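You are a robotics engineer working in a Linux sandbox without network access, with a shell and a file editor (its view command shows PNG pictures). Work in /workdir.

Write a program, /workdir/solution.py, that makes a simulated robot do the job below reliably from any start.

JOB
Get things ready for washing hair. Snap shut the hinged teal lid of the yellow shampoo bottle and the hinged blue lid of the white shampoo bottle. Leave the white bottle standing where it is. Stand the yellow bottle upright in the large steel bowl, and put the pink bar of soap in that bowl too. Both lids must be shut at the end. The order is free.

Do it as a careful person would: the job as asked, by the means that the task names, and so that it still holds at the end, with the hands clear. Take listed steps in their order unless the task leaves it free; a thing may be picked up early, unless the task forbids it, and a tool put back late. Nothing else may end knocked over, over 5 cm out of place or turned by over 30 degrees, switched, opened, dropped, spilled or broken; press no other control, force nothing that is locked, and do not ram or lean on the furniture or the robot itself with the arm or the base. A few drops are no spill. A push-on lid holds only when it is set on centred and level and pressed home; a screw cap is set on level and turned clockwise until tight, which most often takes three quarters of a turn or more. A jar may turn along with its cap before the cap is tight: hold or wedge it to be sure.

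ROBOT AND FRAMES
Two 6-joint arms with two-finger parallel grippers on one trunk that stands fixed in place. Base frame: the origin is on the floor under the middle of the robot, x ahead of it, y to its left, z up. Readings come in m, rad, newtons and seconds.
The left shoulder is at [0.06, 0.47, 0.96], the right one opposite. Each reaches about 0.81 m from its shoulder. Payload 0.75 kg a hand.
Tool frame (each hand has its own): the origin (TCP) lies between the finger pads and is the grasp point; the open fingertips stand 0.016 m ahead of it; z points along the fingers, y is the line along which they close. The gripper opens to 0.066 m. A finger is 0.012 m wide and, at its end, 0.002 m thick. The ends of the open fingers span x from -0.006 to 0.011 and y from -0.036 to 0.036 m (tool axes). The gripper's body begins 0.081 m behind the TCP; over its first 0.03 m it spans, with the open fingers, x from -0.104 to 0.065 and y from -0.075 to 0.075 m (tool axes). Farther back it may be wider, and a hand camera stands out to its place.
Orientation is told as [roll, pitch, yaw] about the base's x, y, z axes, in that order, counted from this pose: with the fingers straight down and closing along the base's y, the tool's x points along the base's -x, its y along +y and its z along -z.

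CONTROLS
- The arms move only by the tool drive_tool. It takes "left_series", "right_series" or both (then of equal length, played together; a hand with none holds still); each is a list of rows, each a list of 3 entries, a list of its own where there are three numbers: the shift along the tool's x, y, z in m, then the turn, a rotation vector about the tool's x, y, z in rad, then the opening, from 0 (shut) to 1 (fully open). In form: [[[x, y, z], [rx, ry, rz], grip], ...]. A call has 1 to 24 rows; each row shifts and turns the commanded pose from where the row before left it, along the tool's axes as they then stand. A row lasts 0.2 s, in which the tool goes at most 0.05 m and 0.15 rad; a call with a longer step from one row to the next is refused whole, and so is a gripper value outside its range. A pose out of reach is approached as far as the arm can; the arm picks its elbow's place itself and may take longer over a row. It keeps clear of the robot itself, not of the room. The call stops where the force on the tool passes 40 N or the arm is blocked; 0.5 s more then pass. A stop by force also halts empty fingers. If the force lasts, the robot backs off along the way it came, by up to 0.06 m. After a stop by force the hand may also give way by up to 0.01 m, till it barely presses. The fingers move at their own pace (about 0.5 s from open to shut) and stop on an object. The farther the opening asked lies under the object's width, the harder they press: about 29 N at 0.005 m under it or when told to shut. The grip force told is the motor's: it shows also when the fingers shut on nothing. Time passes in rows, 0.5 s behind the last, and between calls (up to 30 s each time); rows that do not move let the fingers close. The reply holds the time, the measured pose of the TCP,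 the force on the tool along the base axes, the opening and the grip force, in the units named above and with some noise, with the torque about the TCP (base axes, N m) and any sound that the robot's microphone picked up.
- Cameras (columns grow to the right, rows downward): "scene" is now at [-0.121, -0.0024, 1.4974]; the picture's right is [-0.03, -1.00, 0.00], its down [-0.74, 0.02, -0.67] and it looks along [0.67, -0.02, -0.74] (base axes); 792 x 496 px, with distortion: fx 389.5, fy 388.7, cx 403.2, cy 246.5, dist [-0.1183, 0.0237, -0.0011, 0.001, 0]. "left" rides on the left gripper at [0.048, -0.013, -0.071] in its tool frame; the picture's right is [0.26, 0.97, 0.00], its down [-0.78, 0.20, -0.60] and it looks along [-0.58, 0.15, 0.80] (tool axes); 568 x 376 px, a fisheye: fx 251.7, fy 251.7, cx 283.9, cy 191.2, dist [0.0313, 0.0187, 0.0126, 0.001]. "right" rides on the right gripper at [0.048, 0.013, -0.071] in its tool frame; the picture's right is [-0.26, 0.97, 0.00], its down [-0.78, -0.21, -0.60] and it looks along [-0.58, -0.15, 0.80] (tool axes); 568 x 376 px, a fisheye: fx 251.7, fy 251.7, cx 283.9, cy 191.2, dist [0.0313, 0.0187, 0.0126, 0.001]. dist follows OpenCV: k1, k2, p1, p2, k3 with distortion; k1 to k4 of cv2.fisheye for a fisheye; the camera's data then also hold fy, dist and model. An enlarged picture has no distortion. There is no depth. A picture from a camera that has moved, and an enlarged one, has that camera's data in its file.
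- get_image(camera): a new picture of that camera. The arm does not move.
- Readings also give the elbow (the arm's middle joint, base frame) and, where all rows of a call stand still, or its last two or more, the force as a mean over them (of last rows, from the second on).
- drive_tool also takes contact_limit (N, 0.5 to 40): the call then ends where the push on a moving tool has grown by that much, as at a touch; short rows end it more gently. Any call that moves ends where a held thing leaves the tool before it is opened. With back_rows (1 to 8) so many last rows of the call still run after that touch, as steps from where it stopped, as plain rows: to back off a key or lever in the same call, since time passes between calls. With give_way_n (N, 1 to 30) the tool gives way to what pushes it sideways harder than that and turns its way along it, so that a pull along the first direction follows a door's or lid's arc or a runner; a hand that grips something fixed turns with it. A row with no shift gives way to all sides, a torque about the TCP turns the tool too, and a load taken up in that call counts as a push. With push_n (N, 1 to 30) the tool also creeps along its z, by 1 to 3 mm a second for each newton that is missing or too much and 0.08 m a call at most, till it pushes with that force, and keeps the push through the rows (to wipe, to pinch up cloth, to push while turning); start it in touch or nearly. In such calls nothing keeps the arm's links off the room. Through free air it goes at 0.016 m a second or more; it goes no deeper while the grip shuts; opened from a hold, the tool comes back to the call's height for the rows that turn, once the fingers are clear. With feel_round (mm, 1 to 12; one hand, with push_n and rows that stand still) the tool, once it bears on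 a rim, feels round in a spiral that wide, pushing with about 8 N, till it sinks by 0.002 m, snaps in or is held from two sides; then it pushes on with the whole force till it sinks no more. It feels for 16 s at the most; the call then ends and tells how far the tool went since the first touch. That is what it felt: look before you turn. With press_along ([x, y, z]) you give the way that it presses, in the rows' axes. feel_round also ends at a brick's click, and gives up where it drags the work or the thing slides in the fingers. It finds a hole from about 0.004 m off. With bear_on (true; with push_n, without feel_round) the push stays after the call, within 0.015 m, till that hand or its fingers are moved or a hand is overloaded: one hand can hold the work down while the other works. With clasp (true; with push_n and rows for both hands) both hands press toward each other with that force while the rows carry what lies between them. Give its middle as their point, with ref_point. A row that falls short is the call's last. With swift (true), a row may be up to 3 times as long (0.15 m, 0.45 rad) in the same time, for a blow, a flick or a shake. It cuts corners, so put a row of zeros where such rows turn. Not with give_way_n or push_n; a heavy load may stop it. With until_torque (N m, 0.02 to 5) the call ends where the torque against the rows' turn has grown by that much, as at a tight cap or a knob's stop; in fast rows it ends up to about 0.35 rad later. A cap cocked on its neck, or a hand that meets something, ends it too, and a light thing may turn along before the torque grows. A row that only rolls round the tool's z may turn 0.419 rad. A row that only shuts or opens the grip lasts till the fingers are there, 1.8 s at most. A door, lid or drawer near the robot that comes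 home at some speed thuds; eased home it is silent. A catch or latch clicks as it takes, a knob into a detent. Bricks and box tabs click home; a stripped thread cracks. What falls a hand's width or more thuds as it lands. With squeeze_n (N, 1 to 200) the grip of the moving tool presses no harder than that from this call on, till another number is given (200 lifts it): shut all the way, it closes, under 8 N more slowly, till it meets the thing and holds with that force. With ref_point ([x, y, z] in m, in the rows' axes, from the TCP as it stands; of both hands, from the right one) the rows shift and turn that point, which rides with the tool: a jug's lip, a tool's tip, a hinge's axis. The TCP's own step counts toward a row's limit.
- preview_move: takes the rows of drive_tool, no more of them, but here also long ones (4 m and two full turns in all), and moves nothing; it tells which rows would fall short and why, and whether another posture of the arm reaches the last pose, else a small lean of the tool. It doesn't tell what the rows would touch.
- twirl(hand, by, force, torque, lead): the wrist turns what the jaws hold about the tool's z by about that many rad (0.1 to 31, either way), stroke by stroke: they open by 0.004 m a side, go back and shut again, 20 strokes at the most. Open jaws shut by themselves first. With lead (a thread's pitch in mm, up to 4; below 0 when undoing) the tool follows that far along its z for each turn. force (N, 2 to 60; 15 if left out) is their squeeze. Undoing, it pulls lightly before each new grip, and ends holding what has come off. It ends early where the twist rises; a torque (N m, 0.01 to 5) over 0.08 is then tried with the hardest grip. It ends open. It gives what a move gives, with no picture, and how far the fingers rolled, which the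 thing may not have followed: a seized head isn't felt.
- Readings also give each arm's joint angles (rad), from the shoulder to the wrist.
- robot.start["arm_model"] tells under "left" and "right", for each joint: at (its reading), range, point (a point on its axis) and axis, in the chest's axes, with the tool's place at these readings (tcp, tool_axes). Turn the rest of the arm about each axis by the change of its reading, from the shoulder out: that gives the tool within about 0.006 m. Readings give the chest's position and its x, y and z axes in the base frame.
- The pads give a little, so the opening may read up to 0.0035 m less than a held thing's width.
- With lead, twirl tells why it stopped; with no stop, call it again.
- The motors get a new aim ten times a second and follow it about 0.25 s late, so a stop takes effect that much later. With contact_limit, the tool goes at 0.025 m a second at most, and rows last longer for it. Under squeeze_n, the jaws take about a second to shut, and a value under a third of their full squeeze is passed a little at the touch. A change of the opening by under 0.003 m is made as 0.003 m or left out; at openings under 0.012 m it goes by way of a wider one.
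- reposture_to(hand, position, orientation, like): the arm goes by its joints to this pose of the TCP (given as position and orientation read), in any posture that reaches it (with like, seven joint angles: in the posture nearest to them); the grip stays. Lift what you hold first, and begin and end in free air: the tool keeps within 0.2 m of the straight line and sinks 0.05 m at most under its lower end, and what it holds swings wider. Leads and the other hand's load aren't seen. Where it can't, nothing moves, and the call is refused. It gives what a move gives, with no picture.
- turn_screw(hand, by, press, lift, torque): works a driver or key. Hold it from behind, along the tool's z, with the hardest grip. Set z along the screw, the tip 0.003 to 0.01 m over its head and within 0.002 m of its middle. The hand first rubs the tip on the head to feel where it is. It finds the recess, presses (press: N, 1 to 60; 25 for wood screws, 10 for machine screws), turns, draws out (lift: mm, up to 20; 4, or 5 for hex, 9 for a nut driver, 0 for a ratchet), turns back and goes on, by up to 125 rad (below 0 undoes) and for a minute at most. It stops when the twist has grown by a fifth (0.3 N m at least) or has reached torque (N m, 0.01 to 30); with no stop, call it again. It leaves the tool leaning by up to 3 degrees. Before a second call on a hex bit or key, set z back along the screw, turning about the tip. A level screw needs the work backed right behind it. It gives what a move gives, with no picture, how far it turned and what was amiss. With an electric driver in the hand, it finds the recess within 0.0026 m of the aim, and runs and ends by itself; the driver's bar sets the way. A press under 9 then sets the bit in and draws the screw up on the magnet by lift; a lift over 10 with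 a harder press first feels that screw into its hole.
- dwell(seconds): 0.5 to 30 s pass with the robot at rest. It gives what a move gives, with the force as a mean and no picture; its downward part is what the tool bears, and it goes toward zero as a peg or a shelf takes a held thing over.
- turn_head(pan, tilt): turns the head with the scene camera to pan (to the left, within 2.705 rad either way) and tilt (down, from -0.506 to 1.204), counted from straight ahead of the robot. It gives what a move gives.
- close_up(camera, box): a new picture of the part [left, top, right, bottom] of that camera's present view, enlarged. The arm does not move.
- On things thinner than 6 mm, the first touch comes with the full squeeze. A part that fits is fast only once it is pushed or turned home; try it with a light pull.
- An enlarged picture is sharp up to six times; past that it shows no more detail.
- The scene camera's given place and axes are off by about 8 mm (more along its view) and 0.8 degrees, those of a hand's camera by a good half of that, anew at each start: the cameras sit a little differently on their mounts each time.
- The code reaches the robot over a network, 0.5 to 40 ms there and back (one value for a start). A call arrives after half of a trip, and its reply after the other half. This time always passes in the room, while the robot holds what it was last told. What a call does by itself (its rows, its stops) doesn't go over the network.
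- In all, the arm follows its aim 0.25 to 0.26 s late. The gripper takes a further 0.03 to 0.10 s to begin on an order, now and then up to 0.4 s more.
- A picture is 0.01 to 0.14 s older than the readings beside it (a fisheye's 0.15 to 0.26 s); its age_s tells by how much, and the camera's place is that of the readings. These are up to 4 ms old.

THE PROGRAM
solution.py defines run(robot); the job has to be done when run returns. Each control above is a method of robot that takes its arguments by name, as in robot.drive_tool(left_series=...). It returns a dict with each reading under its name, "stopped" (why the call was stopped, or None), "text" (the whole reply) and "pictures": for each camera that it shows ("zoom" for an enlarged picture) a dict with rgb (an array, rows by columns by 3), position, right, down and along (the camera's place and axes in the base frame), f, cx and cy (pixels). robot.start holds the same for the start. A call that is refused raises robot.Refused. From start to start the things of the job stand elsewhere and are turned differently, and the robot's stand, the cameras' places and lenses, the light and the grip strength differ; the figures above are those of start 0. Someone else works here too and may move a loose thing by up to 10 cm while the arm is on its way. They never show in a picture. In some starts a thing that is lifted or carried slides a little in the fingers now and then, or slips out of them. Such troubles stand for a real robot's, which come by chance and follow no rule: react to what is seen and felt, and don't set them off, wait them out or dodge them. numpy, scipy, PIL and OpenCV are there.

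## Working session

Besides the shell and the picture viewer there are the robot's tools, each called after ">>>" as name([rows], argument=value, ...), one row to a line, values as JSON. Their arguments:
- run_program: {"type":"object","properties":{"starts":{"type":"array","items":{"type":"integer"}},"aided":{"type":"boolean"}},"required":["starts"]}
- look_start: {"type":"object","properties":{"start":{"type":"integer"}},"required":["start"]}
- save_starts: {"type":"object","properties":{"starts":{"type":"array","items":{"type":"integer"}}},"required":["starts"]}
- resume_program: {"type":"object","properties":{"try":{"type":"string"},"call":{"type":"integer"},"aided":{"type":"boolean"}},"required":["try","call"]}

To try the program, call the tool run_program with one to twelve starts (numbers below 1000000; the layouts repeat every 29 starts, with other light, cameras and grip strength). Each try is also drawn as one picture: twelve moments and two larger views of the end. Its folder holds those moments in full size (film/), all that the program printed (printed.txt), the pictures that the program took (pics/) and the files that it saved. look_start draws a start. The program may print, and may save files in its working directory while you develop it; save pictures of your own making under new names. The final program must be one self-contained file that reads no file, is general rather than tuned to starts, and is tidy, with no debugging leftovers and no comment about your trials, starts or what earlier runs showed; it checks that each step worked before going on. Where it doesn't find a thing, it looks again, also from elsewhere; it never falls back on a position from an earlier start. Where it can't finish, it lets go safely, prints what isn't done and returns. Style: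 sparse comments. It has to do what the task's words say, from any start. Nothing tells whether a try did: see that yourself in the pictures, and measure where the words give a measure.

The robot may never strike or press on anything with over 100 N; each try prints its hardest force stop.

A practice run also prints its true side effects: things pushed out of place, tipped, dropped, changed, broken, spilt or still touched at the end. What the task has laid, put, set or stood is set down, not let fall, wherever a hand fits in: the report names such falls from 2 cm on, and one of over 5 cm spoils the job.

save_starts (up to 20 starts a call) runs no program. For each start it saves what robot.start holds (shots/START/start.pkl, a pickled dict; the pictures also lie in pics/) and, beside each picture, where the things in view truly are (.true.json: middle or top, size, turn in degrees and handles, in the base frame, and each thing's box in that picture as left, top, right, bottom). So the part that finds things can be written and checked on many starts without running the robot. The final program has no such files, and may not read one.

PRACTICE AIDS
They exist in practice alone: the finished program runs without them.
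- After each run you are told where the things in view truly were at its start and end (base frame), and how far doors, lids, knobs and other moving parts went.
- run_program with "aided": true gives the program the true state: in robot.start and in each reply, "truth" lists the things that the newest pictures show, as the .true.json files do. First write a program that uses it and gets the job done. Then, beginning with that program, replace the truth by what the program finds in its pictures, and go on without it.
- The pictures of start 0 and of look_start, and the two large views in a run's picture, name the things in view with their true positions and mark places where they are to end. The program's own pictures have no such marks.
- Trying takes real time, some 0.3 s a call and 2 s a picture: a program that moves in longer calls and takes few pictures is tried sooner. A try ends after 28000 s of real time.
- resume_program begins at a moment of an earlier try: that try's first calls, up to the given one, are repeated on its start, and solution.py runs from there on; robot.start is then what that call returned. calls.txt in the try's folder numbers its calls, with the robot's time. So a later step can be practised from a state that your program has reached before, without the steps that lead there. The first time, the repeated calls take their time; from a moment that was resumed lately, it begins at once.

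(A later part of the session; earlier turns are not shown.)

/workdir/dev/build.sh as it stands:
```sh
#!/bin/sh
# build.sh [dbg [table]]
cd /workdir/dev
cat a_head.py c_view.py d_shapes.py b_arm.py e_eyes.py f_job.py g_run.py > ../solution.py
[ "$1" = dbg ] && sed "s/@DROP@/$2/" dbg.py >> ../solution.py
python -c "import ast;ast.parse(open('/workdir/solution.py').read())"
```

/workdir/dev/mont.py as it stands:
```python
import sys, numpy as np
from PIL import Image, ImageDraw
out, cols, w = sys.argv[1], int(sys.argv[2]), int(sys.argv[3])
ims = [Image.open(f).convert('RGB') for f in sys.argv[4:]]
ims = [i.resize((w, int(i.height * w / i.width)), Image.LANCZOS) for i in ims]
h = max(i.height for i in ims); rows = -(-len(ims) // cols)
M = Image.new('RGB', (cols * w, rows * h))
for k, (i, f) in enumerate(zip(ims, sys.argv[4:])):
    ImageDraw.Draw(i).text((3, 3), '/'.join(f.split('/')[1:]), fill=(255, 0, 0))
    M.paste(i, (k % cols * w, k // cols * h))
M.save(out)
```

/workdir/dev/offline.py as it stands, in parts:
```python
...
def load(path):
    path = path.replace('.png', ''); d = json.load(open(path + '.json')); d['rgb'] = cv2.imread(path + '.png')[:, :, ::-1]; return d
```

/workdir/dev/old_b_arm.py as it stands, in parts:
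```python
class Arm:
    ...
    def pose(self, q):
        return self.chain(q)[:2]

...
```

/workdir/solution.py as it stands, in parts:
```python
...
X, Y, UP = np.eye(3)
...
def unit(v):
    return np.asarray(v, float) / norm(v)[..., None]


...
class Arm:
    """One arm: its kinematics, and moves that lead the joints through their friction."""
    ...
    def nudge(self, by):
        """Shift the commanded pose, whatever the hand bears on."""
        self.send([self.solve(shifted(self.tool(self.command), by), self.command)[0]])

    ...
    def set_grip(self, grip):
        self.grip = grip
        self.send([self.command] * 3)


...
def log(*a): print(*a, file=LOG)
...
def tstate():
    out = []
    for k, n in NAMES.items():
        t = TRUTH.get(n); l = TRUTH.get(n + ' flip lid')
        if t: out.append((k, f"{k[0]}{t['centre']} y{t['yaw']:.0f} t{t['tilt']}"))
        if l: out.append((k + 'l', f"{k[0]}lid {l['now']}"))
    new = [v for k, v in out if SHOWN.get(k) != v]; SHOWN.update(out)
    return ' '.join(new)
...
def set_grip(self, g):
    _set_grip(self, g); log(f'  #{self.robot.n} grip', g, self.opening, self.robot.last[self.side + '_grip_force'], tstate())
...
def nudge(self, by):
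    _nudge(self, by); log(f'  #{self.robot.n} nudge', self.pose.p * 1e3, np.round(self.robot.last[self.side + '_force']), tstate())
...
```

```bash
cd /workdir/dev; cat x_sweep.py | head -20; ls ../runs | grep -v '^0[23]' | tail -12; grep -E '^(11[0-9])\b' ../runs/034_start164/calls.txt; grep -n -A3 '> let_go' ../runs/027_start126/log.txt | head -8 | cut -c1-150
```

```text
def _run(robot):
    job = Job(robot); robot.turn_head(pan=0, tilt=0.8); job.take_stock()
    name = 'yellow bottle'; arm = job.left
    plan = job.plan_sweep(arm, name)
    job.close_in(arm, name, lambda bottle: approach(job.sweep_way(bottle, *plan)[0]))
    track = arm.straight(job.sweep_way(job.things[name], *plan)[1:], arm.q, 0.006)
    b = job.things[name]
    for i, q in enumerate(track):
        arm.follow([q], touching=True)
        tip = put(PAD + [0, OPENING / 2, 0.016], arm.pose)
        log('   tip in hinge frame', np.round((put(tip, inverse(level(b))) - HINGE) * 1e3, 1))
        if i % 2 == 1:
            job.eyes.view('left')
            v = job.eyes.view('scene'); job.eyes.zoom('scene', v, np.array([b.p]), 0.07)
013_start25
014_start0
015_start22
016_start7
017_start7
018_start1
018_start2
018_start3
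018_start4
018_start5
018_start6
019_start2
110 146.6 s get_image
111 148.1 s drive_tool
112 148.9 s drive_tool
113 149.6 s drive_tool
114 150.3 s drive_tool
115 151.1 s drive_tool
116 152.5 s drive_tool
117 152.5 s get_image
118 153.7 s drive_tool
119 156.2 s drive_tool
```

```bash
cd /workdir/dev; cat > x_hook.py <<'EOF'
def _run(robot):
    st = pickle.load(open('/workdir/shots/19/start.pkl', 'rb'))
    for k in ('arm_model', 'chest position'): robot.start.setdefault(k, st[k])
    arm = Arm(robot, 'left'); arm.set_grip(1.0)
    z0 = arm.pose.p[2]
    for _ in range(14):
        if arm.pose.p[2] < z0 - 0.02: break
        arm.nudge(-0.004 * UP)
    robot.get_image(camera='left')
    back = unit(-arm.pose.R[:, 2] * [1, 1, 0])
    for _ in range(7): arm.nudge(0.008 * back)
    for _ in range(5): arm.nudge(0.008 * back + 0.016 * UP)
    robot.dwell(seconds=1); log(tstate())
EOF
./build.sh dbg; cat x_hook.py >> ../solution.py
```

```text
(no output)
```

>>> resume_program(try="034_start164", call=115, aided=true)

```text
start 164: the program ran to its end; ended at 171 s after 27 calls; force stops 0; side effects: none; picture: runs/035_start164/film.png
truly, at the start (base frame, m): shampoo bottle flip lid middle [0.552, -0.19, 1.066], turned to 100.0 degrees (shut 0.0, open 150.0); junior shampoo bottle flip lid middle [0.501, 0.271, 1.064], turned to 110.0 degrees (shut 0.0, open 150.0); junior shampoo bottle middle [0.529, 0.285, 0.947], turned 116.0 degrees; steel mixing bowl middle [0.536, 0.058, 0.912], turned -177.0 degrees; bar of soap middle [0.433, 0.309, 0.865], turned 114.0 degrees
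truly, at the end (base frame, m): shampoo bottle flip lid middle [0.58, -0.19, 1.05], turned to -0.0 degrees (shut 0.0, open 150.0); junior shampoo bottle flip lid middle [0.552, 0.083, 1.054], turned to -0.0 degrees (shut 0.0, open 150.0); junior shampoo bottle middle [0.552, 0.083, 0.951], turned 153.0 degrees; steel mixing bowl middle [0.536, 0.058, 0.912], turned -177.0 degrees; bar of soap middle [0.513, 0.042, 0.869], turned 127.0 degrees; funnel middle [0.764, -0.004, 0.963], turned -100.0 degrees; shampoo bottle middle [0.58, -0.19, 0.947], turned 90.0 degrees; cobalt dropper bottle middle [0.765, 0.001, 0.907], turned -90.0 degrees; small mixing bowl middle [0.803, 0.098, 0.886], turned -90.0 degrees; bottle cap middle [0.868, 0.157, 0.946], turned -80.0 degrees; lavender oil bottle middle [0.868, 0.157, 0.91], turned -80.0 degrees; left table drawer middle [0.608, 0.4, 0.751], slid to 0.0 (shut 0.0, open 0.32); tablespoon measure middle [0.857, -0.003, 0.871], turned 27.0 degrees
truly, parts that move: shampoo bottle flip lid turns from 0 (shut) to 150 (open) degrees: 100 at the start, -0 to 100 on the way, -0 at the end; junior shampoo bottle flip lid turns from 0 (shut) to 150 (open) degrees: 110 at the start, -0 to 110 on the way, -0 at the end; right table drawer slides from 0 (shut) to 320 (open) mm: 0 at the start, 0 to 0 on the way, 0 at the end; left table drawer slides from 0 (shut) to 320 (open) mm: 0 at the start, 0 to 0 on the way, 0 at the end
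```

>>> resume_program(try="029_start126", call=114, aided=true)

```text
start 126: the program ran to its end; ended at 163 s after 22 calls; force stops 0; side effects: none; picture: runs/036_start126/film.png
truly, at the start (base frame, m): shampoo bottle flip lid middle [0.502, -0.29, 1.066], turned to 100.0 degrees (shut 0.0, open 150.0); junior shampoo bottle flip lid middle [0.519, 0.214, 1.064], turned to 110.0 degrees (shut 0.0, open 150.0); junior shampoo bottle middle [0.549, 0.223, 0.947], turned 106.0 degrees; steel mixing bowl middle [0.474, -0.059, 0.912], turned 79.0 degrees; bar of soap middle [0.435, 0.21, 0.865], turned 139.0 degrees; shampoo bottle middle [0.53, -0.29, 0.947], turned 90.0 degrees
truly, at the end (base frame, m): shampoo bottle flip lid middle [0.53, -0.29, 1.05], turned to -0.0 degrees (shut 0.0, open 150.0); junior shampoo bottle flip lid middle [0.502, -0.04, 1.054], turned to -0.0 degrees (shut 0.0, open 150.0); junior shampoo bottle middle [0.502, -0.04, 0.951], turned 132.0 degrees; steel mixing bowl middle [0.474, -0.059, 0.912], turned 79.0 degrees; bar of soap middle [0.466, -0.078, 0.869], turned 128.0 degrees; funnel middle [0.714, -0.104, 0.963], turned -100.0 degrees; shampoo bottle middle [0.53, -0.29, 0.947], turned 90.0 degrees; cobalt dropper bottle middle [0.715, -0.099, 0.907], turned -90.0 degrees; small mixing bowl middle [0.753, -0.002, 0.886], turned -90.0 degrees; bottle cap middle [0.818, 0.057, 0.946], turned -80.0 degrees; right bulb wall of the blue bottle middle [0.754, -0.167, 0.884], slid to -0.0 (shut 0.0, open 0.004); lavender oil bottle middle [0.818, 0.057, 0.91], turned -80.0 degrees; tablespoon measure middle [0.807, -0.103, 0.871], turned 27.0 degrees; marble board middle [0.806, 0.002,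 0.859], turned -90.0 degrees
truly, parts that move: shampoo bottle flip lid turns from 0 (shut) to 150 (open) degrees: 100 at the start, 0 to 100 on the way, -0 at the end; junior shampoo bottle flip lid turns from 0 (shut) to 150 (open) degrees: 110 at the start, -0 to 110 on the way, -0 at the end; right table drawer slides from 0 (shut) to 320 (open) mm: 0 at the start, 0 to 0 on the way, 0 at the end; right bulb wall of the blue bottle slides from 0 (shut) to 4 (open) mm: -0 at the start, -0 to -0 on the way, -0 at the end; left table drawer slides from 0 (shut) to 320 (open) mm: 0 at the start, 0 to 0 on the way, 0 at the end; left bulb wall of the serum bottle slides from 0 (shut) to 4 (open) mm: -0 at the start, -0 to -0 on the way, -0 at the end
```

```bash
cd /workdir/runs; for d in 035_start164 036_start126; do sed 's/  */ /g; s/ s\[[^]]*\] y-*[0-9]* t[0-9]*//; s/w\[.*//' $d/log.txt | cut -c1-110; done; python ../dev/mont.py /workdir/m.png 3 568 $(ls 034_start164/pics/117_left.png) $(ls 035_start164/pics/*left.png | tail -1) $(ls 036_start126/pics/*left.png | tail -1)
```

```text
 #1 grip 1.0 0.0659 0.2 y[0.552, 0.075, 0.952] y134 t2 ylid 0.0 
 #2 nudge [ 549.9 73.4 1042.1] [ 16. -14. 2.] ylid -0.0
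 #3 nudge [ 549.8 73.7 1039.9] [ 16. -12. 2.] 
 #4 nudge [ 549.8 73.5 1038.8] [ 14. -11. 4.] 
 #5 nudge [ 549.7 74.4 1035.6] [ 13. -11. 4.] 
 #6 nudge [ 549.6 74.5 1034.2] [ 12. -10. 4.] ylid 0.0
 #7 nudge [ 550. 74.5 1033.3] [10. -8. 4.] 
 #8 nudge [ 550. 74.9 1031.7] [10. -7. 6.] ylid -0.0
 #9 nudge [ 549.9 74.9 1029.9] [ 8. -7. 6.] 
 #10 nudge [ 549.7 75.2 1027.9] [ 7. -6. 5.] y[0.553, 0.076, 0.952] y134 t1
 #11 nudge [ 550. 75.4 1026.4] [ 5. -4. 7.] 
 #12 nudge [ 550. 75.8 1024.5] [ 5. -3. 6.] 
 #13 nudge [ 549.6 76. 1022.2] [ 4. -2. 6.] y[0.553, 0.076, 0.952] y134 t2
 #15 nudge [ 544.7 79.5 1006.8] [12. -9. 2.] y[0.551, 0.074, 0.952] y134 t3
 #16 nudge [539.1 83.8 998.7] [ 16. -12. 0.] y[0.55, 0.074, 0.952] y137 t3
 #17 nudge [532.5 89.4 999.1] [ 16. -12. 0.] y[0.549, 0.075, 0.952] y141 t4
 #18 nudge [527.2 94.4 999.5] [ 16. -12. 0.] y[0.549, 0.077, 0.952] y145 t3
 #19 nudge [522. 99.6 999.3] [ 15. -12. -1.] y[0.551, 0.078, 0.952] y148 t2
 #20 nudge [514.9 105.5 998.5] [ 15. -11. -0.] y[0.552, 0.082, 0.951] y152 t1
 #21 nudge [508.4 110.6 999.5] [ 15. -11. 0.] y[0.552, 0.083, 0.951] y153 t0
 #22 nudge [ 503.4 115.5 1016.8] [13. -9. -2.] 
 #23 nudge [ 497.5 121. 1033.1] [14. -9. -0.] 
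 #24 nudge [ 490.5 127. 1048.5] [11. -8. -2.] 
 #25 nudge [ 484.4 133. 1064.7] [12. -9. -1.] 
 #26 nudge [ 476.7 139.5 1078.6] [ 6. -5. -3.] 

 #1 grip 1.0 0.066 0.0 y[0.502, -0.044, 0.952] y123 t2 ylid -0.0 
 #2 nudge [ 495.8 -44.6 1046.5] [ 3. -2. 7.] 
 #3 nudge [ 495.2 -43.8 1042.4] [ 4. -3. 7.] 
 #4 nudge [ 495.6 -44.5 1040.3] [ 2. -2. 6.] 
 #5 nudge [ 495.4 -44.4 1036.3] [ 3. -1. 8.] 
 #6 nudge [ 495.1 -44.4 1032.3] [ 2. -2. 8.] y[0.503, -0.044, 0.952] y123 t1
 #7 nudge [ 494.9 -44.4 1027.7] [ 2. -2. 7.] y[0.503, -0.043, 0.952] y123 t1
 #8 nudge [ 494.8 -45. 1024.2] [ 3. -2. 7.] y[0.503, -0.044, 0.952] y123 t1
 #10 nudge [ 491.2 -40.2 1005.6] [ 11. -11. 2.] y[0.501, -0.044, 0.952] y123 t2
 #11 nudge [486.4 -34.8 995.2] [ 16. -17. -0.] y[0.501, -0.044, 0.952] y126 t2
 #12 nudge [481.2 -28.7 995.4] [ 15. -16. -1.] y[0.5, -0.043, 0.952] y130 t3
 #13 nudge [476. -22.4 996.3] [ 14. -16. -2.] y[0.5, -0.042, 0.952] y130 t2
 #14 nudge [470.4 -16.2 997.3] [ 13. -16. -1.] y[0.501, -0.041, 0.952] y131 t1
 #15 nudge [465.3 -10. 996.7] [ 14. -15. -2.] y[0.502, -0.04, 0.951] y132 t0
 #16 nudge [459.7 -4.1 998.4] [ 13. -15. -1.] 
 #17 nudge [ 455. 1.8 1015. ] [ 12. -15. -3.] 
 #18 nudge [ 450.3 7.1 1032.4] [ 13. -13. -3.] 
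 #19 nudge [ 445.3 13.2 1048.6] [ 10. -12. -3.] 
 #20 nudge [ 440.3 19.2 1064.4] [ 10. -11. -1.] 
 #21 nudge [ 435.1 26. 1079.7] [ 7. -9. -2.] 
ls: cannot access '034_start164/pics/117_left.png': No such file or directory
```

View /workdir/m.png

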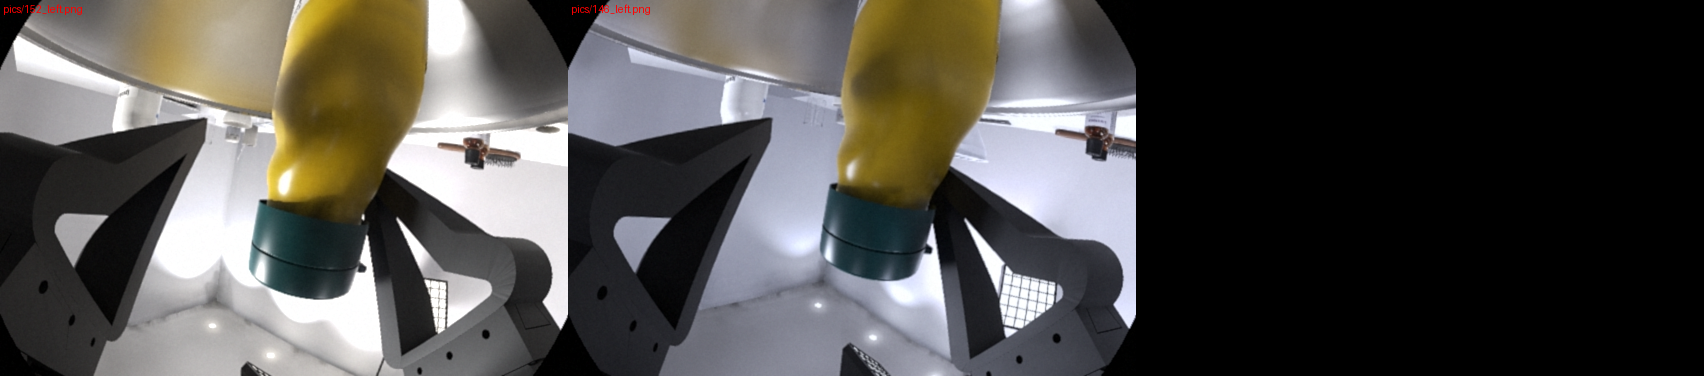

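```bash
cd /workdir; ls; ls dev; cat dev/build.sh; wc -l dev/*.py
```

```text
dev
m.png
pics
runs
shots
solution.py
start0
summ.py
a_head.py
an3.py
an6.py
an_drift.py
an_lid.py
an_open.py
an_slip.py
an_stand.py
an_tau.py
b_arm.py
build.sh
c_view.py
clean_v1.py
cols.py
d_shapes.py
dbg.py
dbg_proj.py
e1.py
e2.py
e3.py
e4.py
e5.py
e6.py
e7.py
e8.py
e_eyes.py
ed.py
f_job.py
finger.pkl
fitbowl.py
fitfinger.py
fitfinger2.py
fitshape.py
fitshape2.py
fitshape3.py
g_run.py
lay.py
lib0.py
load.pkl
mk_load.py
mont.py
offline.py
old_b_arm.py
old_dbg.py
show.sh
t2.py
t_bottle.py
t_bowl.py
t_find.py
t_find2.py
t_fit.py
t_lay.py
t_load.py
t_load2.py
t_mask.py
t_plan.py
t_right.py
t_rim.py
t_route.py
t_scene.py
t_soap.py
unused.py
x_hook.py
x_sweep.py
#!/bin/sh
# build.sh [dbg [table]]
cd /workdir/dev
cat a_head.py c_view.py d_shapes.py b_arm.py e_eyes.py f_job.py g_run.py > ../solution.py
[ "$1" = dbg ] && sed "s/@DROP@/$2/" dbg.py >> ../solution.py
python -c "import ast;ast.parse(open('/workdir/solution.py').read())"
   100 dev/a_head.py
    14 dev/an3.py
    15 dev/an6.py
    32 dev/an_drift.py
    15 dev/an_lid.py
    22 dev/an_open.py
    15 dev/an_slip.py
    16 dev/an_stand.py
    19 dev/an_tau.py
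   187 dev/b_arm.py
   124 dev/c_view.py
  1350 dev/clean_v1.py
    25 dev/cols.py
   153 dev/d_shapes.py
   123 dev/dbg.py
    17 dev/dbg_proj.py
    23 dev/e1.py
    36 dev/e2.py
    19 dev/e3.py
    22 dev/e4.py
    25 dev/e5.py
    16 dev/e6.py
    13 dev/e7.py
    29 dev/e8.py
   208 dev/e_eyes.py
    10 dev/ed.py
   588 dev/f_job.py
    36 dev/fitbowl.py
    46 dev/fitfinger.py
    34 dev/fitfinger2.py
    68 dev/fitshape.py
    45 dev/fitshape2.py
    14 dev/fitshape3.py
    11 dev/g_run.py
    13 dev/lay.py
    94 dev/lib0.py
    24 dev/mk_load.py
    11 dev/mont.py
    17 dev/offline.py
   133 dev/old_b_arm.py
    15 dev/old_dbg.py
    13 dev/t2.py
    14 dev/t_bottle.py
    12 dev/t_bowl.py
     9 dev/t_find.py
    24 dev/t_find2.py
    23 dev/t_fit.py
     7 dev/t_lay.py
    13 dev/t_load.py
     7 dev/t_load2.py
     8 dev/t_mask.py
    10 dev/t_plan.py
    13 dev/t_right.py
    13 dev/t_rim.py
    21 dev/t_route.py
     9 dev/t_scene.py
    19 dev/t_soap.py
    14 dev/unused.py
    13 dev/x_hook.py
    15 dev/x_sweep.py
  4034 total
```

```bash
cd /workdir/dev; cat f_job.py
```

```text
def hand_at(point, R, local=PAD):
    """The tool pose that brings a point of the hand to a point in the room."""
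    return Pose(point - R @ local, R)


def approach(goal, steep=0.0):
    """Poses that lead to a goal along the fingers or, with steep, more from above."""
    back = unit(steep * UP - (1 - steep) * goal.R[:, 2])
    return [shifted(goal, distance * back) for distance in (0.075, 0.03, 0)]


def cheapest(options, what):
    cost, choice = min(options, key=lambda option: option[0], default=(np.inf, None))
    if cost == np.inf:
        raise Trouble(f"there is no safe way to {what}")
    return choice


class Room:
    """The known things as obstacles, for checking and choosing motions."""

    def __init__(self, things, without=()):
        clouds = [surface(name, pose) for name, pose in things.items() if name not in without]
        self.tree = cKDTree(np.vstack(clouds + [np.zeros(3)]))

    def clearance(self, arm, track, loaded=False):
        gap = 0.06
        points = np.vstack([arm.body, surface(arm.holds, arm.held)[::5]]) if loaded else arm.body
        for q in track:
            tool, _, joints = arm.chain(q)
            gap = min(gap, self.tree.query(put(points, tool), distance_upper_bound=0.06)[0].min(),
                      self.tree.query(np.linspace(joints[2], joints[4], 10), distance_upper_bound=0.1)[0].min() - 0.045,
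                      put(arm.body[arm.body[:, 2] < -0.03], tool)[:, 2].min() - TABLE,
                      (joints[4] - arm.shoulder) @ heading(-arm.sign * q[0]) - 0.08)
        return gap

    def cost(self, arm, way, margin):
        """How awkward it is to drive through way; infinite if out of reach or too near anything."""
        q = arm.posture(way[0]) if max(map(arm.stretch, way)) < REACH else None
        if q is None:
            return np.inf
        try:
            track = np.array([q] + arm.straight(way[1:], q, 0.03, 0.2))
        except Trouble:
            return np.inf
        gap, bend = self.clearance(arm, track), np.abs(track[:, 4]).min()
        if gap < margin:
            return np.inf
        return (65 * max(0, margin + 0.018 - gap) + 2 * max(0, 0.35 - bend) + 25 * max(0, 0.2 - bend)
                + 0.3 * np.ptp(track[:, 3]) + 2 * max(0, 0.85 - track[:, 2].min())
                + max(0, np.abs(track[:, 3:]).max() - 2.0))

    def route(self, arm, q):
        """A track by the joints to q, raised or led round as far as the things require."""
        wanted = min(0.05, self.clearance(arm, [arm.q, q], arm.holds) - 0.004)
        routes = []
        for lift, corner in product((0, 0.12, 0.25, 0.4, 0.6), range(3)):
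            first, last = [end - np.clip(end[1] + 0.5, 0, lift) * np.eye(6)[1] for end in (arm.q, q)]
            via = [[], [np.r_[last[0], first[1:]]], [np.r_[first[0], last[1:]]]][corner]
            track = arm.jointwise([first, *via, last, q], 0.028 if arm.holds else 0.04)
            gaps = [self.clearance(arm, [posture], arm.holds) for posture in track]
            # Far from its ends, a track has to keep a wider berth.
            tight = sum(gap < 0.035 for gap in gaps)
            routes.append((100 * max(0, wanted - min(gaps)) + 0.1 * tight + 0.03 * len(track), min(gaps), track))
            if min(gaps) >= wanted and not tight:
                break
        _, gap, track = min(routes, key=lambda route: route[0])
        if gap < min(wanted, 0.01):
            raise Trouble(f"the {arm.side} arm has no clear way")
        return track

    def travel(self, arm, goal):
        """Go to a distant pose; into a narrow place, straight down from above."""
        q = arm.posture(goal)
        if q is None:
            raise Trouble(f"the {arm.side} arm cannot reach there")
        ending, gap = [q], self.clearance(arm, [q], arm.holds)
        if gap < 0.025 and norm(goal.p - arm.pose.p) > 0.15:
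            with suppress(Trouble):
                rise = arm.straight([arm.reachable(shifted(goal, 0.1 * UP))], q, 0.02)
                if self.clearance(arm, rise, arm.holds) > gap - 0.002:
                    ending = rise[::-1] + ending
        arm.follow(self.route(arm, ending[0]) + ending[1:])
        if norm(arm.pose.p - goal.p) > 0.01 or norm(rotvec(arm.pose.R @ goal.R.T)) > 0.06:
            arm.move(goal)


class Job:
    def __init__(self, robot):
        self.robot = robot
        self.left, self.right = self.arms = Arm(robot, "left"), Arm(robot, "right")
        self.eyes = Eyes(robot, self.arms)
        self.things = self.eyes.things
        self.missing, self.tries, self.attempt = [], Counter(), 0

    def room(self, *without):
        return Room(self.things, without)

    def other(self, arm):
        return self.right if arm is self.left else self.left

    def nearer_arm(self, name):
        return min(self.arms, key=lambda arm: norm(self.things[name].p - arm.shoulder))

    def park(self, arm):
        goal = Pose(np.array([0.25, 0.52 * arm.sign, 1.2]), aim(0, 0))
        if norm(arm.pose.p - goal.p) > 0.02:
            self.room().travel(arm, goal)

    def close_in(self, arm, name, way_for):
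        """Approach a thing pose by pose, measuring it anew before each move."""
        way = way_for(self.things[name])
        self.room().travel(arm, way[0])
        for i in range(1, len(way)):
            arm.move(way_for(self.eyes.look(arm, name, 0.04 if i == 1 else 0.015))[i], step=0.015, within=0.003)

    # The lids

    @staticmethod
    def sweep_way(bottle, azimuth, tilt, higher=0.0):
        """Poses in which the open hand's rear finger swings the lid over.

        The bottle tips easily, so the finger slides up the lid until that stands upright and only then sinks.
        """
        bottle = level(bottle)
        off = wrap(azimuth - bearing(bottle.R[:, 0]))
        side = -1 if off > 0 else 1
        R = aim(azimuth, tilt, side * 0.35 * abs(np.sin(off)))
        corner = np.array([np.interp(R[:, 0] @ bottle.R[:, 0], [-0.15, 0.1], [0, 0.009]), -side * OPENING / 2, 0.016])
        past = np.interp(abs(off), [0.8, 2.2], [0, 0.016]) * heading(azimuth)
        near_edge = side * np.interp(abs(off), [1.4, 1.85], [0, 0.016])
        return [hand_at(put(HINGE + [ahead, near_edge, height + higher], bottle) + past, R, corner)
                for ahead, height in ((-0.032, 0.007), (-0.008, 0.03), (0, 0.033), (0.008, 0.032), (0.017, 0.027),
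                                      (0.026, 0.021))]

    def plan_sweep(self, arm, name):
        bottle = self.things[name]
        lid_open, lid_shut = self.room(), Room({**self.things, name: bottle._replace(lid=0)})
        options = []
        for swing, tilt in product(np.radians(np.arange(-100, 101, 10)), np.radians([55, 66])):
            azimuth = arm.azimuth(bottle.p) + swing
            off = abs(wrap(azimuth - bearing(bottle.R[:, 0])))
            if off < 2.3:
                way = self.sweep_way(bottle, azimuth, tilt)
                cost = lid_open.cost(arm, approach(way[0]), 0.004) + lid_shut.cost(arm, way, 0.003)
                options.append((cost + 0.25 * swing ** 2 + 0.5 * off ** 2, (azimuth, tilt)))
        return cheapest(options, f"swing the {name}'s lid")

    def sweep(self, arm, name):
        plan = self.plan_sweep(arm, name) + ((0, 0.004, -0.004)[self.attempt % 3],)
        self.close_in(arm, name, lambda bottle: approach(self.sweep_way(bottle, *plan)[0]))
        if self.things[name].lid < 0.6:
            raise Trouble(f"the {name}'s lid has swung over already")
        self.eyes.snapped.discard(name)
        self.eyes.swung.add(name)
        way = self.sweep_way(self.things[name], *plan)
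        arm.move(*way[1:4], step=0.007 * (1 + self.attempt), touching=True)
        midway = self.eyes.sight(arm, name)
        tipping = norm((midway.p - self.things[name].p)[:2]) > 0.008
        if midway.lid > (1.15 if tipping else 1.4):
            arm.move(*way[2::-1], step=0.006)
            raise Trouble(f"the {name}'s lid does not follow the finger")
        arm.move(*way[4:], step=0.007)
        arm.move(shifted(backed(arm.pose, 0.025), 0.03 * UP))
        self.things[name] = self.things[name]._replace(lid=0.3)

    @staticmethod
    def press_way(bottle, R, lever):
        ready, touch = [hand_at(put(HINGE + [ahead, 0, height], level(bottle)), R, np.array([0.009, 0, 0.016]))
                        for ahead, height in ((0.026, 0.032), (lever, 0.016))]
        return [shifted(ready, 0.03 * UP - 0.04 * heading(bearing(R[:, 2]))), ready, touch]

    def plan_press(self, arm, name):
        bottle, others = self.things[name], self.room(name)
        options = []
        for swing, tilt in product(np.radians([0, -20, 20]), np.radians([25, 33, 41, 49, 57])):
            R = aim(arm.azimuth(bottle.p) + swing, tilt)
            options.append((others.cost(arm, self.press_way(bottle, R, 0.035), 0.015) + abs(swing) + tilt, R))
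        return cheapest(options, f"press the {name}'s lid")

    def press(self, arm, name):
        R, lever = self.plan_press(arm, name), (0.036, 0.038, 0.033)[self.attempt % 3]
        self.room().travel(arm, self.press_way(self.things[name], R, lever)[0])
        if self.eyes.look(arm, name, 0.04).lid > 0.65 + 0.08 * self.attempt:
            raise Trouble(f"the {name}'s lid has not swung over")
        arm.grip = 0.0
        arm.move(self.press_way(self.things[name], R, lever)[1], step=0.01, within=0.002)
        above, _, touch = self.press_way(self.eyes.look(arm, name, 0.015), R, lever)
        arm.move(touch, step=0.005, touching=True)
        step = 0.004 * min(1 + self.attempt, 3)
        with suppress(ForceStop):
            for _ in range(int((0.07 + 0.01 * self.attempt) / step)):
                if "click" in arm.heard or arm.pose.p[2] < touch.p[2] - 0.018:
                    break
                arm.nudge(-step * UP + (0.4 * (touch.p - arm.pose.p) + 0.0001 * arm.force) * [1, 1, 0])
        try:
            arm.move(above, step=0.012, touching=True)
            arm.set_grip(1.0)
        finally:
            if "click" in arm.heard:
                self.eyes.snapped.add(name)
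                self.eyes.touched[name] = self.things[name] = self.things[name]._replace(lid=0.0)

    def shut(self, name):
        arm = self.nearer_arm(name)
        arm.heard = ""
        if self.things[name].lid > 0.6:
            self.sweep(arm, name)
        self.press(arm, name)
        if name not in self.eyes.snapped:
            raise Trouble(f"the {name}'s lid did not click")

    # Holding things

    def grasp(self, arm, name):
        arm.set_grip(0.0)
        if abs(arm.opening - GRIP_WIDTH[name]) > 0.006:
            arm.set_grip(1.0)
            raise Trouble(f"the {arm.side} hand missed the {name}")
        arm.holds, arm.held = name, compose(inverse(arm.pose), self.things.pop(name))
        arm.taken_at = arm.pose

    def check_hold(self, arm, turn=0.12):
        """Make sure that the thing is still in the hand, and measure how it sits there."""
        if arm.opening < 0.025:
            raise Trouble(f"the {arm.holds} has slipped out of the {arm.side} hand")
        seen = self.eyes.measure(arm, arm.holds, compose(arm.pose, arm.held), (0.008,) * 3 + (turn,) * 3 + (0.01,))
        arm.held = compose(inverse(arm.pose), seen)

    def release(self, arm):
        arm.set_grip(1.0)
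        self.things[arm.holds] = compose(arm.pose, arm.held)
        arm.holds = None

    def let_go(self, arm):
        """Release a thing that has been set down. A finger could hook it, so centre them and draw them out level."""
        name = arm.holds
        self.release(arm)
        with suppress(Trouble):
            self.things[name] = level(self.eyes.measure(arm, name, self.things[name]))
            aside = (self.things[name].p - arm.pose.p) @ arm.pose.R[:, 1]
            if abs(aside) > 0.004:
                arm.move(shifted(arm.pose, np.clip(aside, -0.008, 0.008) * arm.pose.R[:, 1]), step=0.005)
        back = -arm.pose.R[:, 2]
        if back[2] < 0.7:
            back = unit(back * [1, 1, 0.2])
        arm.move(*[arm.reachable(shifted(arm.pose, far * back + rise * UP))
                   for far, rise in ((0.03, 0), (0.06, 0.04))], step=0.01)

    def raise_load(self, arm):
        rise = RIM + 0.02 - surface(arm.holds, compose(arm.pose, arm.held))[:, 2].min()
        if rise > 0.01:
            arm.move(*[arm.reachable(shifted(arm.pose, part * rise * UP), LOADED_REACH) for part in (0.3, 0.6, 1)],
                     step=0.012)

    # The soap

    @staticmethod
    def soap_grasp(tilt, back):
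        """The tool's pose in the soap's frame."""
        return hand_at(np.array([-back, 0, 0.006 * np.cos(tilt)]), aim(0, tilt))

    def plan_lay(self, arm, held):
        """The cost and the pose of bringing the held soap as low into the bowl as the hand allows."""
        bowl, options = self.things["bowl"], [(np.inf, None)]
        azimuth = arm.azimuth(bowl.p)
        offsets = np.arange(-0.02, 0.041, 0.004)[:, None] * heading(azimuth)
        for tilt in np.radians(np.arange(10, 56, 1.5)):
            hand = Pose(bowl.p, aim(azimuth, tilt))
            soap = compose(hand, held)
            touch = rise_needed(put(SOAP, soap) + offsets[:, None], bowl)
            clear = rise_needed(put(arm.body[arm.body[:, 2] < -0.03], hand) + offsets[:, None], bowl, 0.008)
            for offset, low, free in zip(offsets, touch, clear):
                goal = shifted(hand, offset + max(low - 0.003, free) * UP)
                if arm.stretch(goal) < REACH - 0.001 and free - low < 0.035:
                    drop = soap.p[2] + max(low, free) - (bowl.p[2] - RIM + BOWL_FLOOR + 0.015)
                    options.append((50 * drop + 25 * max(0, free - low + 0.016) + 0.3 * abs(soap.R[2, 0]), goal))
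        return min(options, key=lambda option: option[0])

    def plan_takeover(self, arm):
        """The cost of laying the soap down, and the grasp at one end that suits it best."""
        grasps = [self.soap_grasp(tilt, 0.019) for tilt in np.radians([20, 30, 40, 50, 60, 70, 80])]
        return min(((self.plan_lay(arm, inverse(grasp))[0], grasp) for grasp in grasps), key=lambda option: option[0])

    def plan_soap(self, arm):
        """A grasp that suits laying the soap down or handing it over, and how steeply to approach it."""
        soap, room, options = level(self.things["soap"]), self.room("soap"), []
        handed = self.plan_takeover(self.other(arm))[0] + HANDOVER_COST
        for tilt, back in product(np.radians(np.arange(-15, 46, 7.5)), (0, 0.019, -0.019)):
            grasp = self.soap_grasp(tilt, back)
            lay_cost = min(self.plan_lay(arm, inverse(grasp))[0], handed if back else np.inf)
            for turn, steep in product((0, np.pi), (0, 1)):
                choice = compose(Pose(0, rot(turn * UP)), grasp)
                cost = room.cost(arm, approach(compose(soap, choice), steep), 0.006)
                cost += lay_cost + 10 * abs(back) + 0.2 * (back * tilt < 0) + 0.1 * steep
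                options.append((cost, (choice, steep)))
        return cheapest(options, "take the soap")

    def plan_meeting(self, giver, taker):
        """Where the giver holds the soap out over the bowl, and the taker's grasp of it."""
        room, options, grasp = self.room(), [], self.plan_takeover(taker)[1]
        for flip in (X, Y, UP, 0 * UP):
            choice = compose(Pose(0, rot(np.pi * flip)), grasp)
            taking = compose(giver.held, choice)
            gap = cKDTree(giver.body).query(put(taker.body, taking))[0].min()
            if gap < 0.005 or taking.R[2, 2] > 0:
                continue
            for x, azimuth, roll in product((0.52, 0.48, 0.44), np.radians(np.arange(50, 111, 10)), (-1, 1)):
                place = np.array([x, 0, 1.14])
                give = hand_at(place, aim(-giver.sign * azimuth, np.pi / 2, roll * np.pi / 2), giver.held.p)
                cost = room.cost(giver, approach(give), 0.02) + room.cost(taker, approach(compose(give, taking)), 0.02)
                options.append((cost + 0.3 * abs(azimuth - 1.4) + 5 * abs(x - self.things["bowl"].p[0]) - 40 * gap,
                                (give, choice)))
        return min(options, key=lambda option: option[0], default=(np.inf, None))

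    def hand_over(self, giver, taker, give, grasp):
        self.room().travel(giver, give)
        self.check_hold(giver)
        self.things["soap"] = compose(giver.pose, giver.held)
        self.close_in(taker, "soap", lambda soap: approach(compose(soap, grasp)))
        self.grasp(taker, "soap")
        taker.taken_at = Pose(np.array([0.38, 0.42 * taker.sign, TABLE + 0.025]), aim(0, 0.4))
        giver.set_grip(1.0)
        giver.holds = None
        giver.move(backed(giver.pose, 0.08), step=0.015)
        self.park(giver)
        self.check_hold(taker)

    def lay_way(self, arm):
        goal = cheapest([self.plan_lay(arm, arm.held)], "lay the soap into the bowl")
        top = self.things["bowl"].p[2] + 0.03 - put(SOAP, compose(goal, arm.held))[:, 2].min()
        return [arm.reachable(shifted(goal, rise * UP)) for rise in (top, 0.6 * top, 0.025, 0)]

    def lay_soap(self, arm):
        self.room().travel(arm, self.lay_way(arm)[0])
        self.check_hold(arm)
        self.eyes.check_bowl()
        way = self.lay_way(arm)
        arm.move(*way[:3], step=0.02)
        arm.move(way[3], step=0.007, touching=True)
        self.release(arm)
        arm.move(way[2], step=0.015)
        slack = (0.02, 0.02, 0.004, 0.15, 0.15, 0.4, 0.01)
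        with suppress(Trouble):
            self.things["soap"] = self.eyes.measure(arm, "soap", self.things["soap"], slack)
        arm.move(way[1], way[0], step=0.02)

    def deliver_soap(self, arm):
        other = self.other(arm)
        if self.plan_takeover(other)[0] + HANDOVER_COST < self.plan_lay(arm, arm.held)[0]:
            cost, meeting = self.plan_meeting(arm, other)
            if cost < np.inf:
                self.hand_over(arm, other, *meeting)
                arm = other
        self.lay_soap(arm)

    def take_soap(self):
        arm = self.nearer_arm("soap")
        grasp, steep = self.plan_soap(arm)
        self.close_in(arm, "soap", lambda soap: approach(compose(level(soap), grasp), steep))
        self.grasp(arm, "soap")
        arm.move(approach(arm.pose, steep)[0], step=0.015)
        self.check_hold(arm)
        self.raise_load(arm)
        self.deliver_soap(arm)

    # The yellow bottle

    def stand_way(self, arm, held, swing, side):
        """Poses that lower the bottle beside the soap and shove that aside; and how far it is shoved."""
        bowl = self.things["bowl"]
        R = rot((arm.azimuth(bowl.p) + swing - bearing(held.R[2])) * UP)
        away, entry = side * R[:, 0], 0.0
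        if self.eyes.in_bowl("soap"):
            soap = self.things["soap"]
            away = side * heading(bearing(soap.R[:, 0]) + np.pi / 2)
            entry = max(0.0, (soap.p - bowl.p) @ away + 0.036 + (BODY @ R.T @ away).max())
        final, way = min(entry, 0.021), []
        for offset in np.linspace(entry, final, 3):
            bottle = Pose(bowl.p + offset * away, R)
            way.append(compose(shifted(bottle, rise_needed(put(BODY, bottle), bowl, 0.005) * UP), inverse(held)))
        top = bowl.p[2] + 0.02 + BOTTLE_HEIGHT - compose(way[0], held).p[2]
        above = [arm.reachable(shifted(way[0], part * top * UP), LOADED_REACH) for part in (1, 0.6, 0.25)]
        return above + way, entry - final

    def plan_stand(self, arm, held, room, before):
        options = []
        for swing, side in product(np.radians([0, -12, 12]), (-1, 1)):
            way, shove = self.stand_way(arm, held, swing, side)
            strain = max(0, max(map(arm.stretch, way[3:])) - 0.535)
            drawn_in = norm((way[0].p - way[3].p)[:2])
            cost = room.cost(arm, before + way, 0.008) + 40 * shove + 10 * drawn_in + 15 * strain + 3 * abs(swing)
            options.append((cost, (swing, side)))
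        return min(options, key=lambda option: option[0])

    def lifted(self, arm, hand):
        return arm.reachable(shifted(hand, (RIM + 0.02 - TABLE) * UP), LOADED_REACH)

    def plan_bottle(self, arm):
        """The grasp of the cap that lets the bottle end broadside to the soap."""
        bottle, room, options = level(self.things["yellow bottle"]), self.room("yellow bottle"), []
        for swing, tilt in product(np.radians(np.arange(-90, 91, 15)), np.radians([56, 63, 70, 77])):
            hand = hand_at(bottle.p - 0.006 * UP, aim(arm.azimuth(bottle.p) + swing, tilt))
            grasp, before = compose(inverse(bottle), hand), approach(hand) + [self.lifted(arm, hand)]
            if room.cost(arm, before, 0.012) < np.inf:
                strain = max(0, arm.stretch(hand) - LOADED_REACH + 0.005)
                cost = self.plan_stand(arm, inverse(grasp), room, before)[0]
                options.append((cost + 0.15 * swing ** 2 + 80 * strain, grasp))
        return cheapest(options, "take the yellow bottle")

    def take_bottle(self):
        arm = self.nearer_arm("yellow bottle")
        grasp = self.plan_bottle(arm)
        self.close_in(arm, "yellow bottle", lambda bottle: approach(compose(level(bottle), grasp)))
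        # The cap's known height shows how far this arm hangs under its readings.
        arm.sag = 0.4 * (self.things["yellow bottle"].p[2] - TABLE - BOTTLE_HEIGHT)
        self.grasp(arm, "yellow bottle")
        arm.move(arm.reachable(shifted(arm.taken_at, 0.02 * UP)), step=0.008)
        self.check_hold(arm)
        if inverse(arm.held).p[2] > 0.002:
            arm.settle(0.03)
            self.let_go(arm)
            raise Trouble("the yellow bottle slid down in the fingers")
        arm.move(self.lifted(arm, arm.taken_at), step=0.015)
        self.stand_bottle(arm)

    def undo_turn(self, arm, seen, goal):
        """Make up for a turn that the bowl's wall or the soap has given the bottle in the fingers."""
        with suppress(Trouble):
            now = self.eyes.measure(arm, arm.holds, compose(arm.pose, seen), (0.005,) * 3 + (0.1, 0.1, 0.05, 0.01))
            change = compose(compose(seen, inverse(now)), arm.pose)
            if 0.04 < norm(rotvec(change.R)) < 0.25:
                goal, arm.held = compose(goal, change), compose(inverse(change), arm.held)
                arm.move(goal, step=0.004, touching=True)
        return goal

    def stand_bottle(self, arm):
        room = self.room()
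        plan = cheapest([self.plan_stand(arm, arm.held, room, [])], "stand the yellow bottle in the bowl")
        top = self.stand_way(arm, arm.held, *plan)[0][0]
        if abs(arm.q[3]) < 2 and room.cost(arm, [arm.reachable(arm.pose), top], 0.008) < 4:
            arm.move(top, step=0.02)
        else:
            room.travel(arm, top)
        self.check_hold(arm)
        seen = arm.held
        self.eyes.check_bowl()
        self.eyes.measure_load(arm, arm.sag)
        way = self.stand_way(arm, arm.held, *plan)[0]
        arm.move(*way[:3], step=0.015)
        arm.move(way[3], step=0.008)
        with suppress(ForceStop):
            arm.move(*way[4:], step=0.005, touching=True)
        goal = self.undo_turn(arm, seen, way[-1])
        bears = arm.settle(0.03)
        miss = arm.pose.p - goal.p + 0.005 * UP
        if 0.011 < miss[2] < 0.02:
            arm.sag += 0.7 * miss[2]
        if not bears or norm(miss[:2]) > 0.015 or miss[2] > 0.011:
            raise Trouble("the yellow bottle does not come down freely on the floor of the bowl")
        self.let_go(arm)

    @staticmethod
    def righting(bottle, part):
        """The fallen bottle, swung that part of the way up about its foot."""
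        axis = bottle.R[:, 2]
        across = unit(np.cross(axis, UP))
        foot = bottle.p - 0.192 * axis + 0.02 * np.cross(axis, across)
        return compose(Pose(foot, rot(part * lean(bottle) * across)), shifted(bottle, -foot))

    def righting_way(self, arm, bottle, first, last, roll):
        """The hand's poses for that swing; the cap pivots between the fingers where the hand cannot follow."""
        way = [hand_at(put(-0.004 * UP, self.righting(bottle, part)),
                       aim(bearing(bottle.R[:, 2]), first + part * (last - first), roll))
               for part in np.linspace(0, 1, 7)]
        return way[:1] + [arm.reachable(pose, LOADED_REACH) for pose in way[1:]]

    def plan_righting(self):
        bottle, room, options = self.things["yellow bottle"], self.room("yellow bottle"), []
        tilts = np.radians(np.arange(-60, 61, 15))
        for arm, first, last, roll in product(self.arms, tilts, tilts, (0, np.pi)):
            pivot = lean(bottle) + first - last
            if 0 < lean(bottle) + first < 2.2 and -0.2 < pivot < 1.7:
                way = self.righting_way(arm, bottle, first, last, roll)
                dragged = norm(way[-1].p - self.righting(bottle, 1).p)
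                cost = room.cost(arm, approach(way[0]) + way[1:], 0.006) + 0.4 * abs(pivot) + 10 * dragged
                options.append((cost, (arm, first, last, roll)))
        return cheapest(options, "stand the yellow bottle up")

    def right_bottle(self):
        arm, *plan = self.plan_righting()
        self.close_in(arm, "yellow bottle", lambda bottle: approach(self.righting_way(arm, bottle, *plan)[0]))
        bottle = self.things["yellow bottle"]
        way = self.righting_way(arm, bottle, *plan)
        self.grasp(arm, "yellow bottle")
        arm.taken_at = way[-1]
        arm.held = compose(inverse(way[-1]), self.righting(bottle, 1)._replace(p=put(PAD, way[-1]) + 0.004 * UP))
        arm.move(*way[1:], arm.reachable(shifted(way[-1], 0.02 * UP), LOADED_REACH), step=0.012)
        for _ in range(2):
            self.check_hold(arm, 0.3)
            self.eyes.measure_load(arm, 0)
            bottle = compose(arm.pose, arm.held)
            arm.move(arm.reachable(compose(level(bottle), inverse(arm.held))), step=0.01)
        if "bowl" not in self.things or norm((bottle.p - self.things["bowl"].p)[:2]) > 0.13:
            arm.settle(0.05)
            self.let_go(arm)

    # The whole job

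    def withdraw(self, arm):
        """Bring a hand into free air after a step has ended or broken off."""
        if arm.holds and arm.opening < 0.025:
            arm.holds = None
        if arm.holds:
            return self.raise_load(arm)
        if arm.grip < 1:
            arm.set_grip(1.0)
        room = self.room()
        if room.clearance(arm, [arm.q]) < 0.02:
            goals = [arm.reachable(approach(arm.pose, steep)[0]) for steep in (0, 0.5, 1)]
            tracks = [arm.straight([goal], arm.q, 0.012) for goal in goals]
            arm.follow(max(tracks, key=lambda track: sum(room.clearance(arm, [q]) for q in track)))
        self.park(arm)

    def search(self):
        """Look for what is missing with the head turned, then with the hands."""
        for pan in (0.35, -0.35):
            if self.missing:
                self.robot.turn_head(pan=pan, tilt=0.9)
                self.missing = self.eyes.survey(self.missing)
                self.robot.turn_head(pan=0, tilt=0.8)
        for arm in self.arms:
            for x, y, azimuth, tilt in ((0.3, 0.3, 0.0, 0.0), (0.47, 0.33, -1.1, 0.2)):
                if self.missing and not any(other.holds for other in self.arms):
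                    lookout = Pose(np.array([x, y * arm.sign, 1.15]), aim(azimuth * arm.sign, tilt))
                    self.room().travel(arm, arm.reachable(lookout, LOADED_REACH))
                    self.missing = self.eyes.survey(self.missing, arm.side)
            if not arm.holds:
                self.park(arm)

    def take_stock(self):
        for arm in self.arms:
            self.withdraw(arm)
        loads = [arm.holds for arm in self.arms if arm.holds]
        missing = self.eyes.survey([name for name in ("bowl", *LIDDED, "soap") if name not in loads])
        self.missing = [name for name in missing if name == "bowl" or not loads]
        self.search()

    def steps_left(self):
        """What remains to be done: its wording, the things it needs in sight, and how."""
        for arm in self.arms:
            if arm.holds:
                step = self.deliver_soap if arm.holds == "soap" else self.stand_bottle
                return [(f"bring the {arm.holds} into the bowl", ["bowl"], partial(step, arm))]
        steps = [(f"snap the {name}'s lid shut", [name], partial(self.shut, name))
                 for name in LIDDED if self.eyes.lid_open(name)]
        if "soap" in self.missing or not self.eyes.in_bowl("soap"):
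            steps.append(("put the soap in the bowl", ["soap", "bowl"], self.take_soap))
        name = "yellow bottle"
        if name in self.missing or not self.eyes.in_bowl(name) or lean(self.things[name]) > 0.12:
            steps.append(("stand the yellow bottle in the bowl", [name, "bowl"], self.take_bottle))
        return steps

    def put_back(self, arm):
        """Set down on the table what cannot be brought into the bowl."""
        with suppress(Trouble):
            self.room().travel(arm, self.lifted(arm, arm.taken_at))
            arm.move(shifted(arm.taken_at, 0.015 * UP), step=0.012)
        arm.settle(arm.pose.p[2] - arm.taken_at.p[2] + 0.025)
        self.let_go(arm)

    def work(self):
        """Take the next step; tells whether there was one that may still succeed."""
        self.take_stock()
        for what, needs, step in self.steps_left():
            if self.tries[what] < TRIES and not set(needs) & set(self.missing):
                self.attempt = self.tries[what]
                self.tries[what] += 1
                if "yellow bottle" in needs and lean(self.things["yellow bottle"]) > FALLEN:
                    step = self.right_bottle
                step()
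                return True
        loaded = [arm for arm in self.arms if arm.holds]
        for arm in loaded:
            self.put_back(arm)
        return bool(loaded)
```

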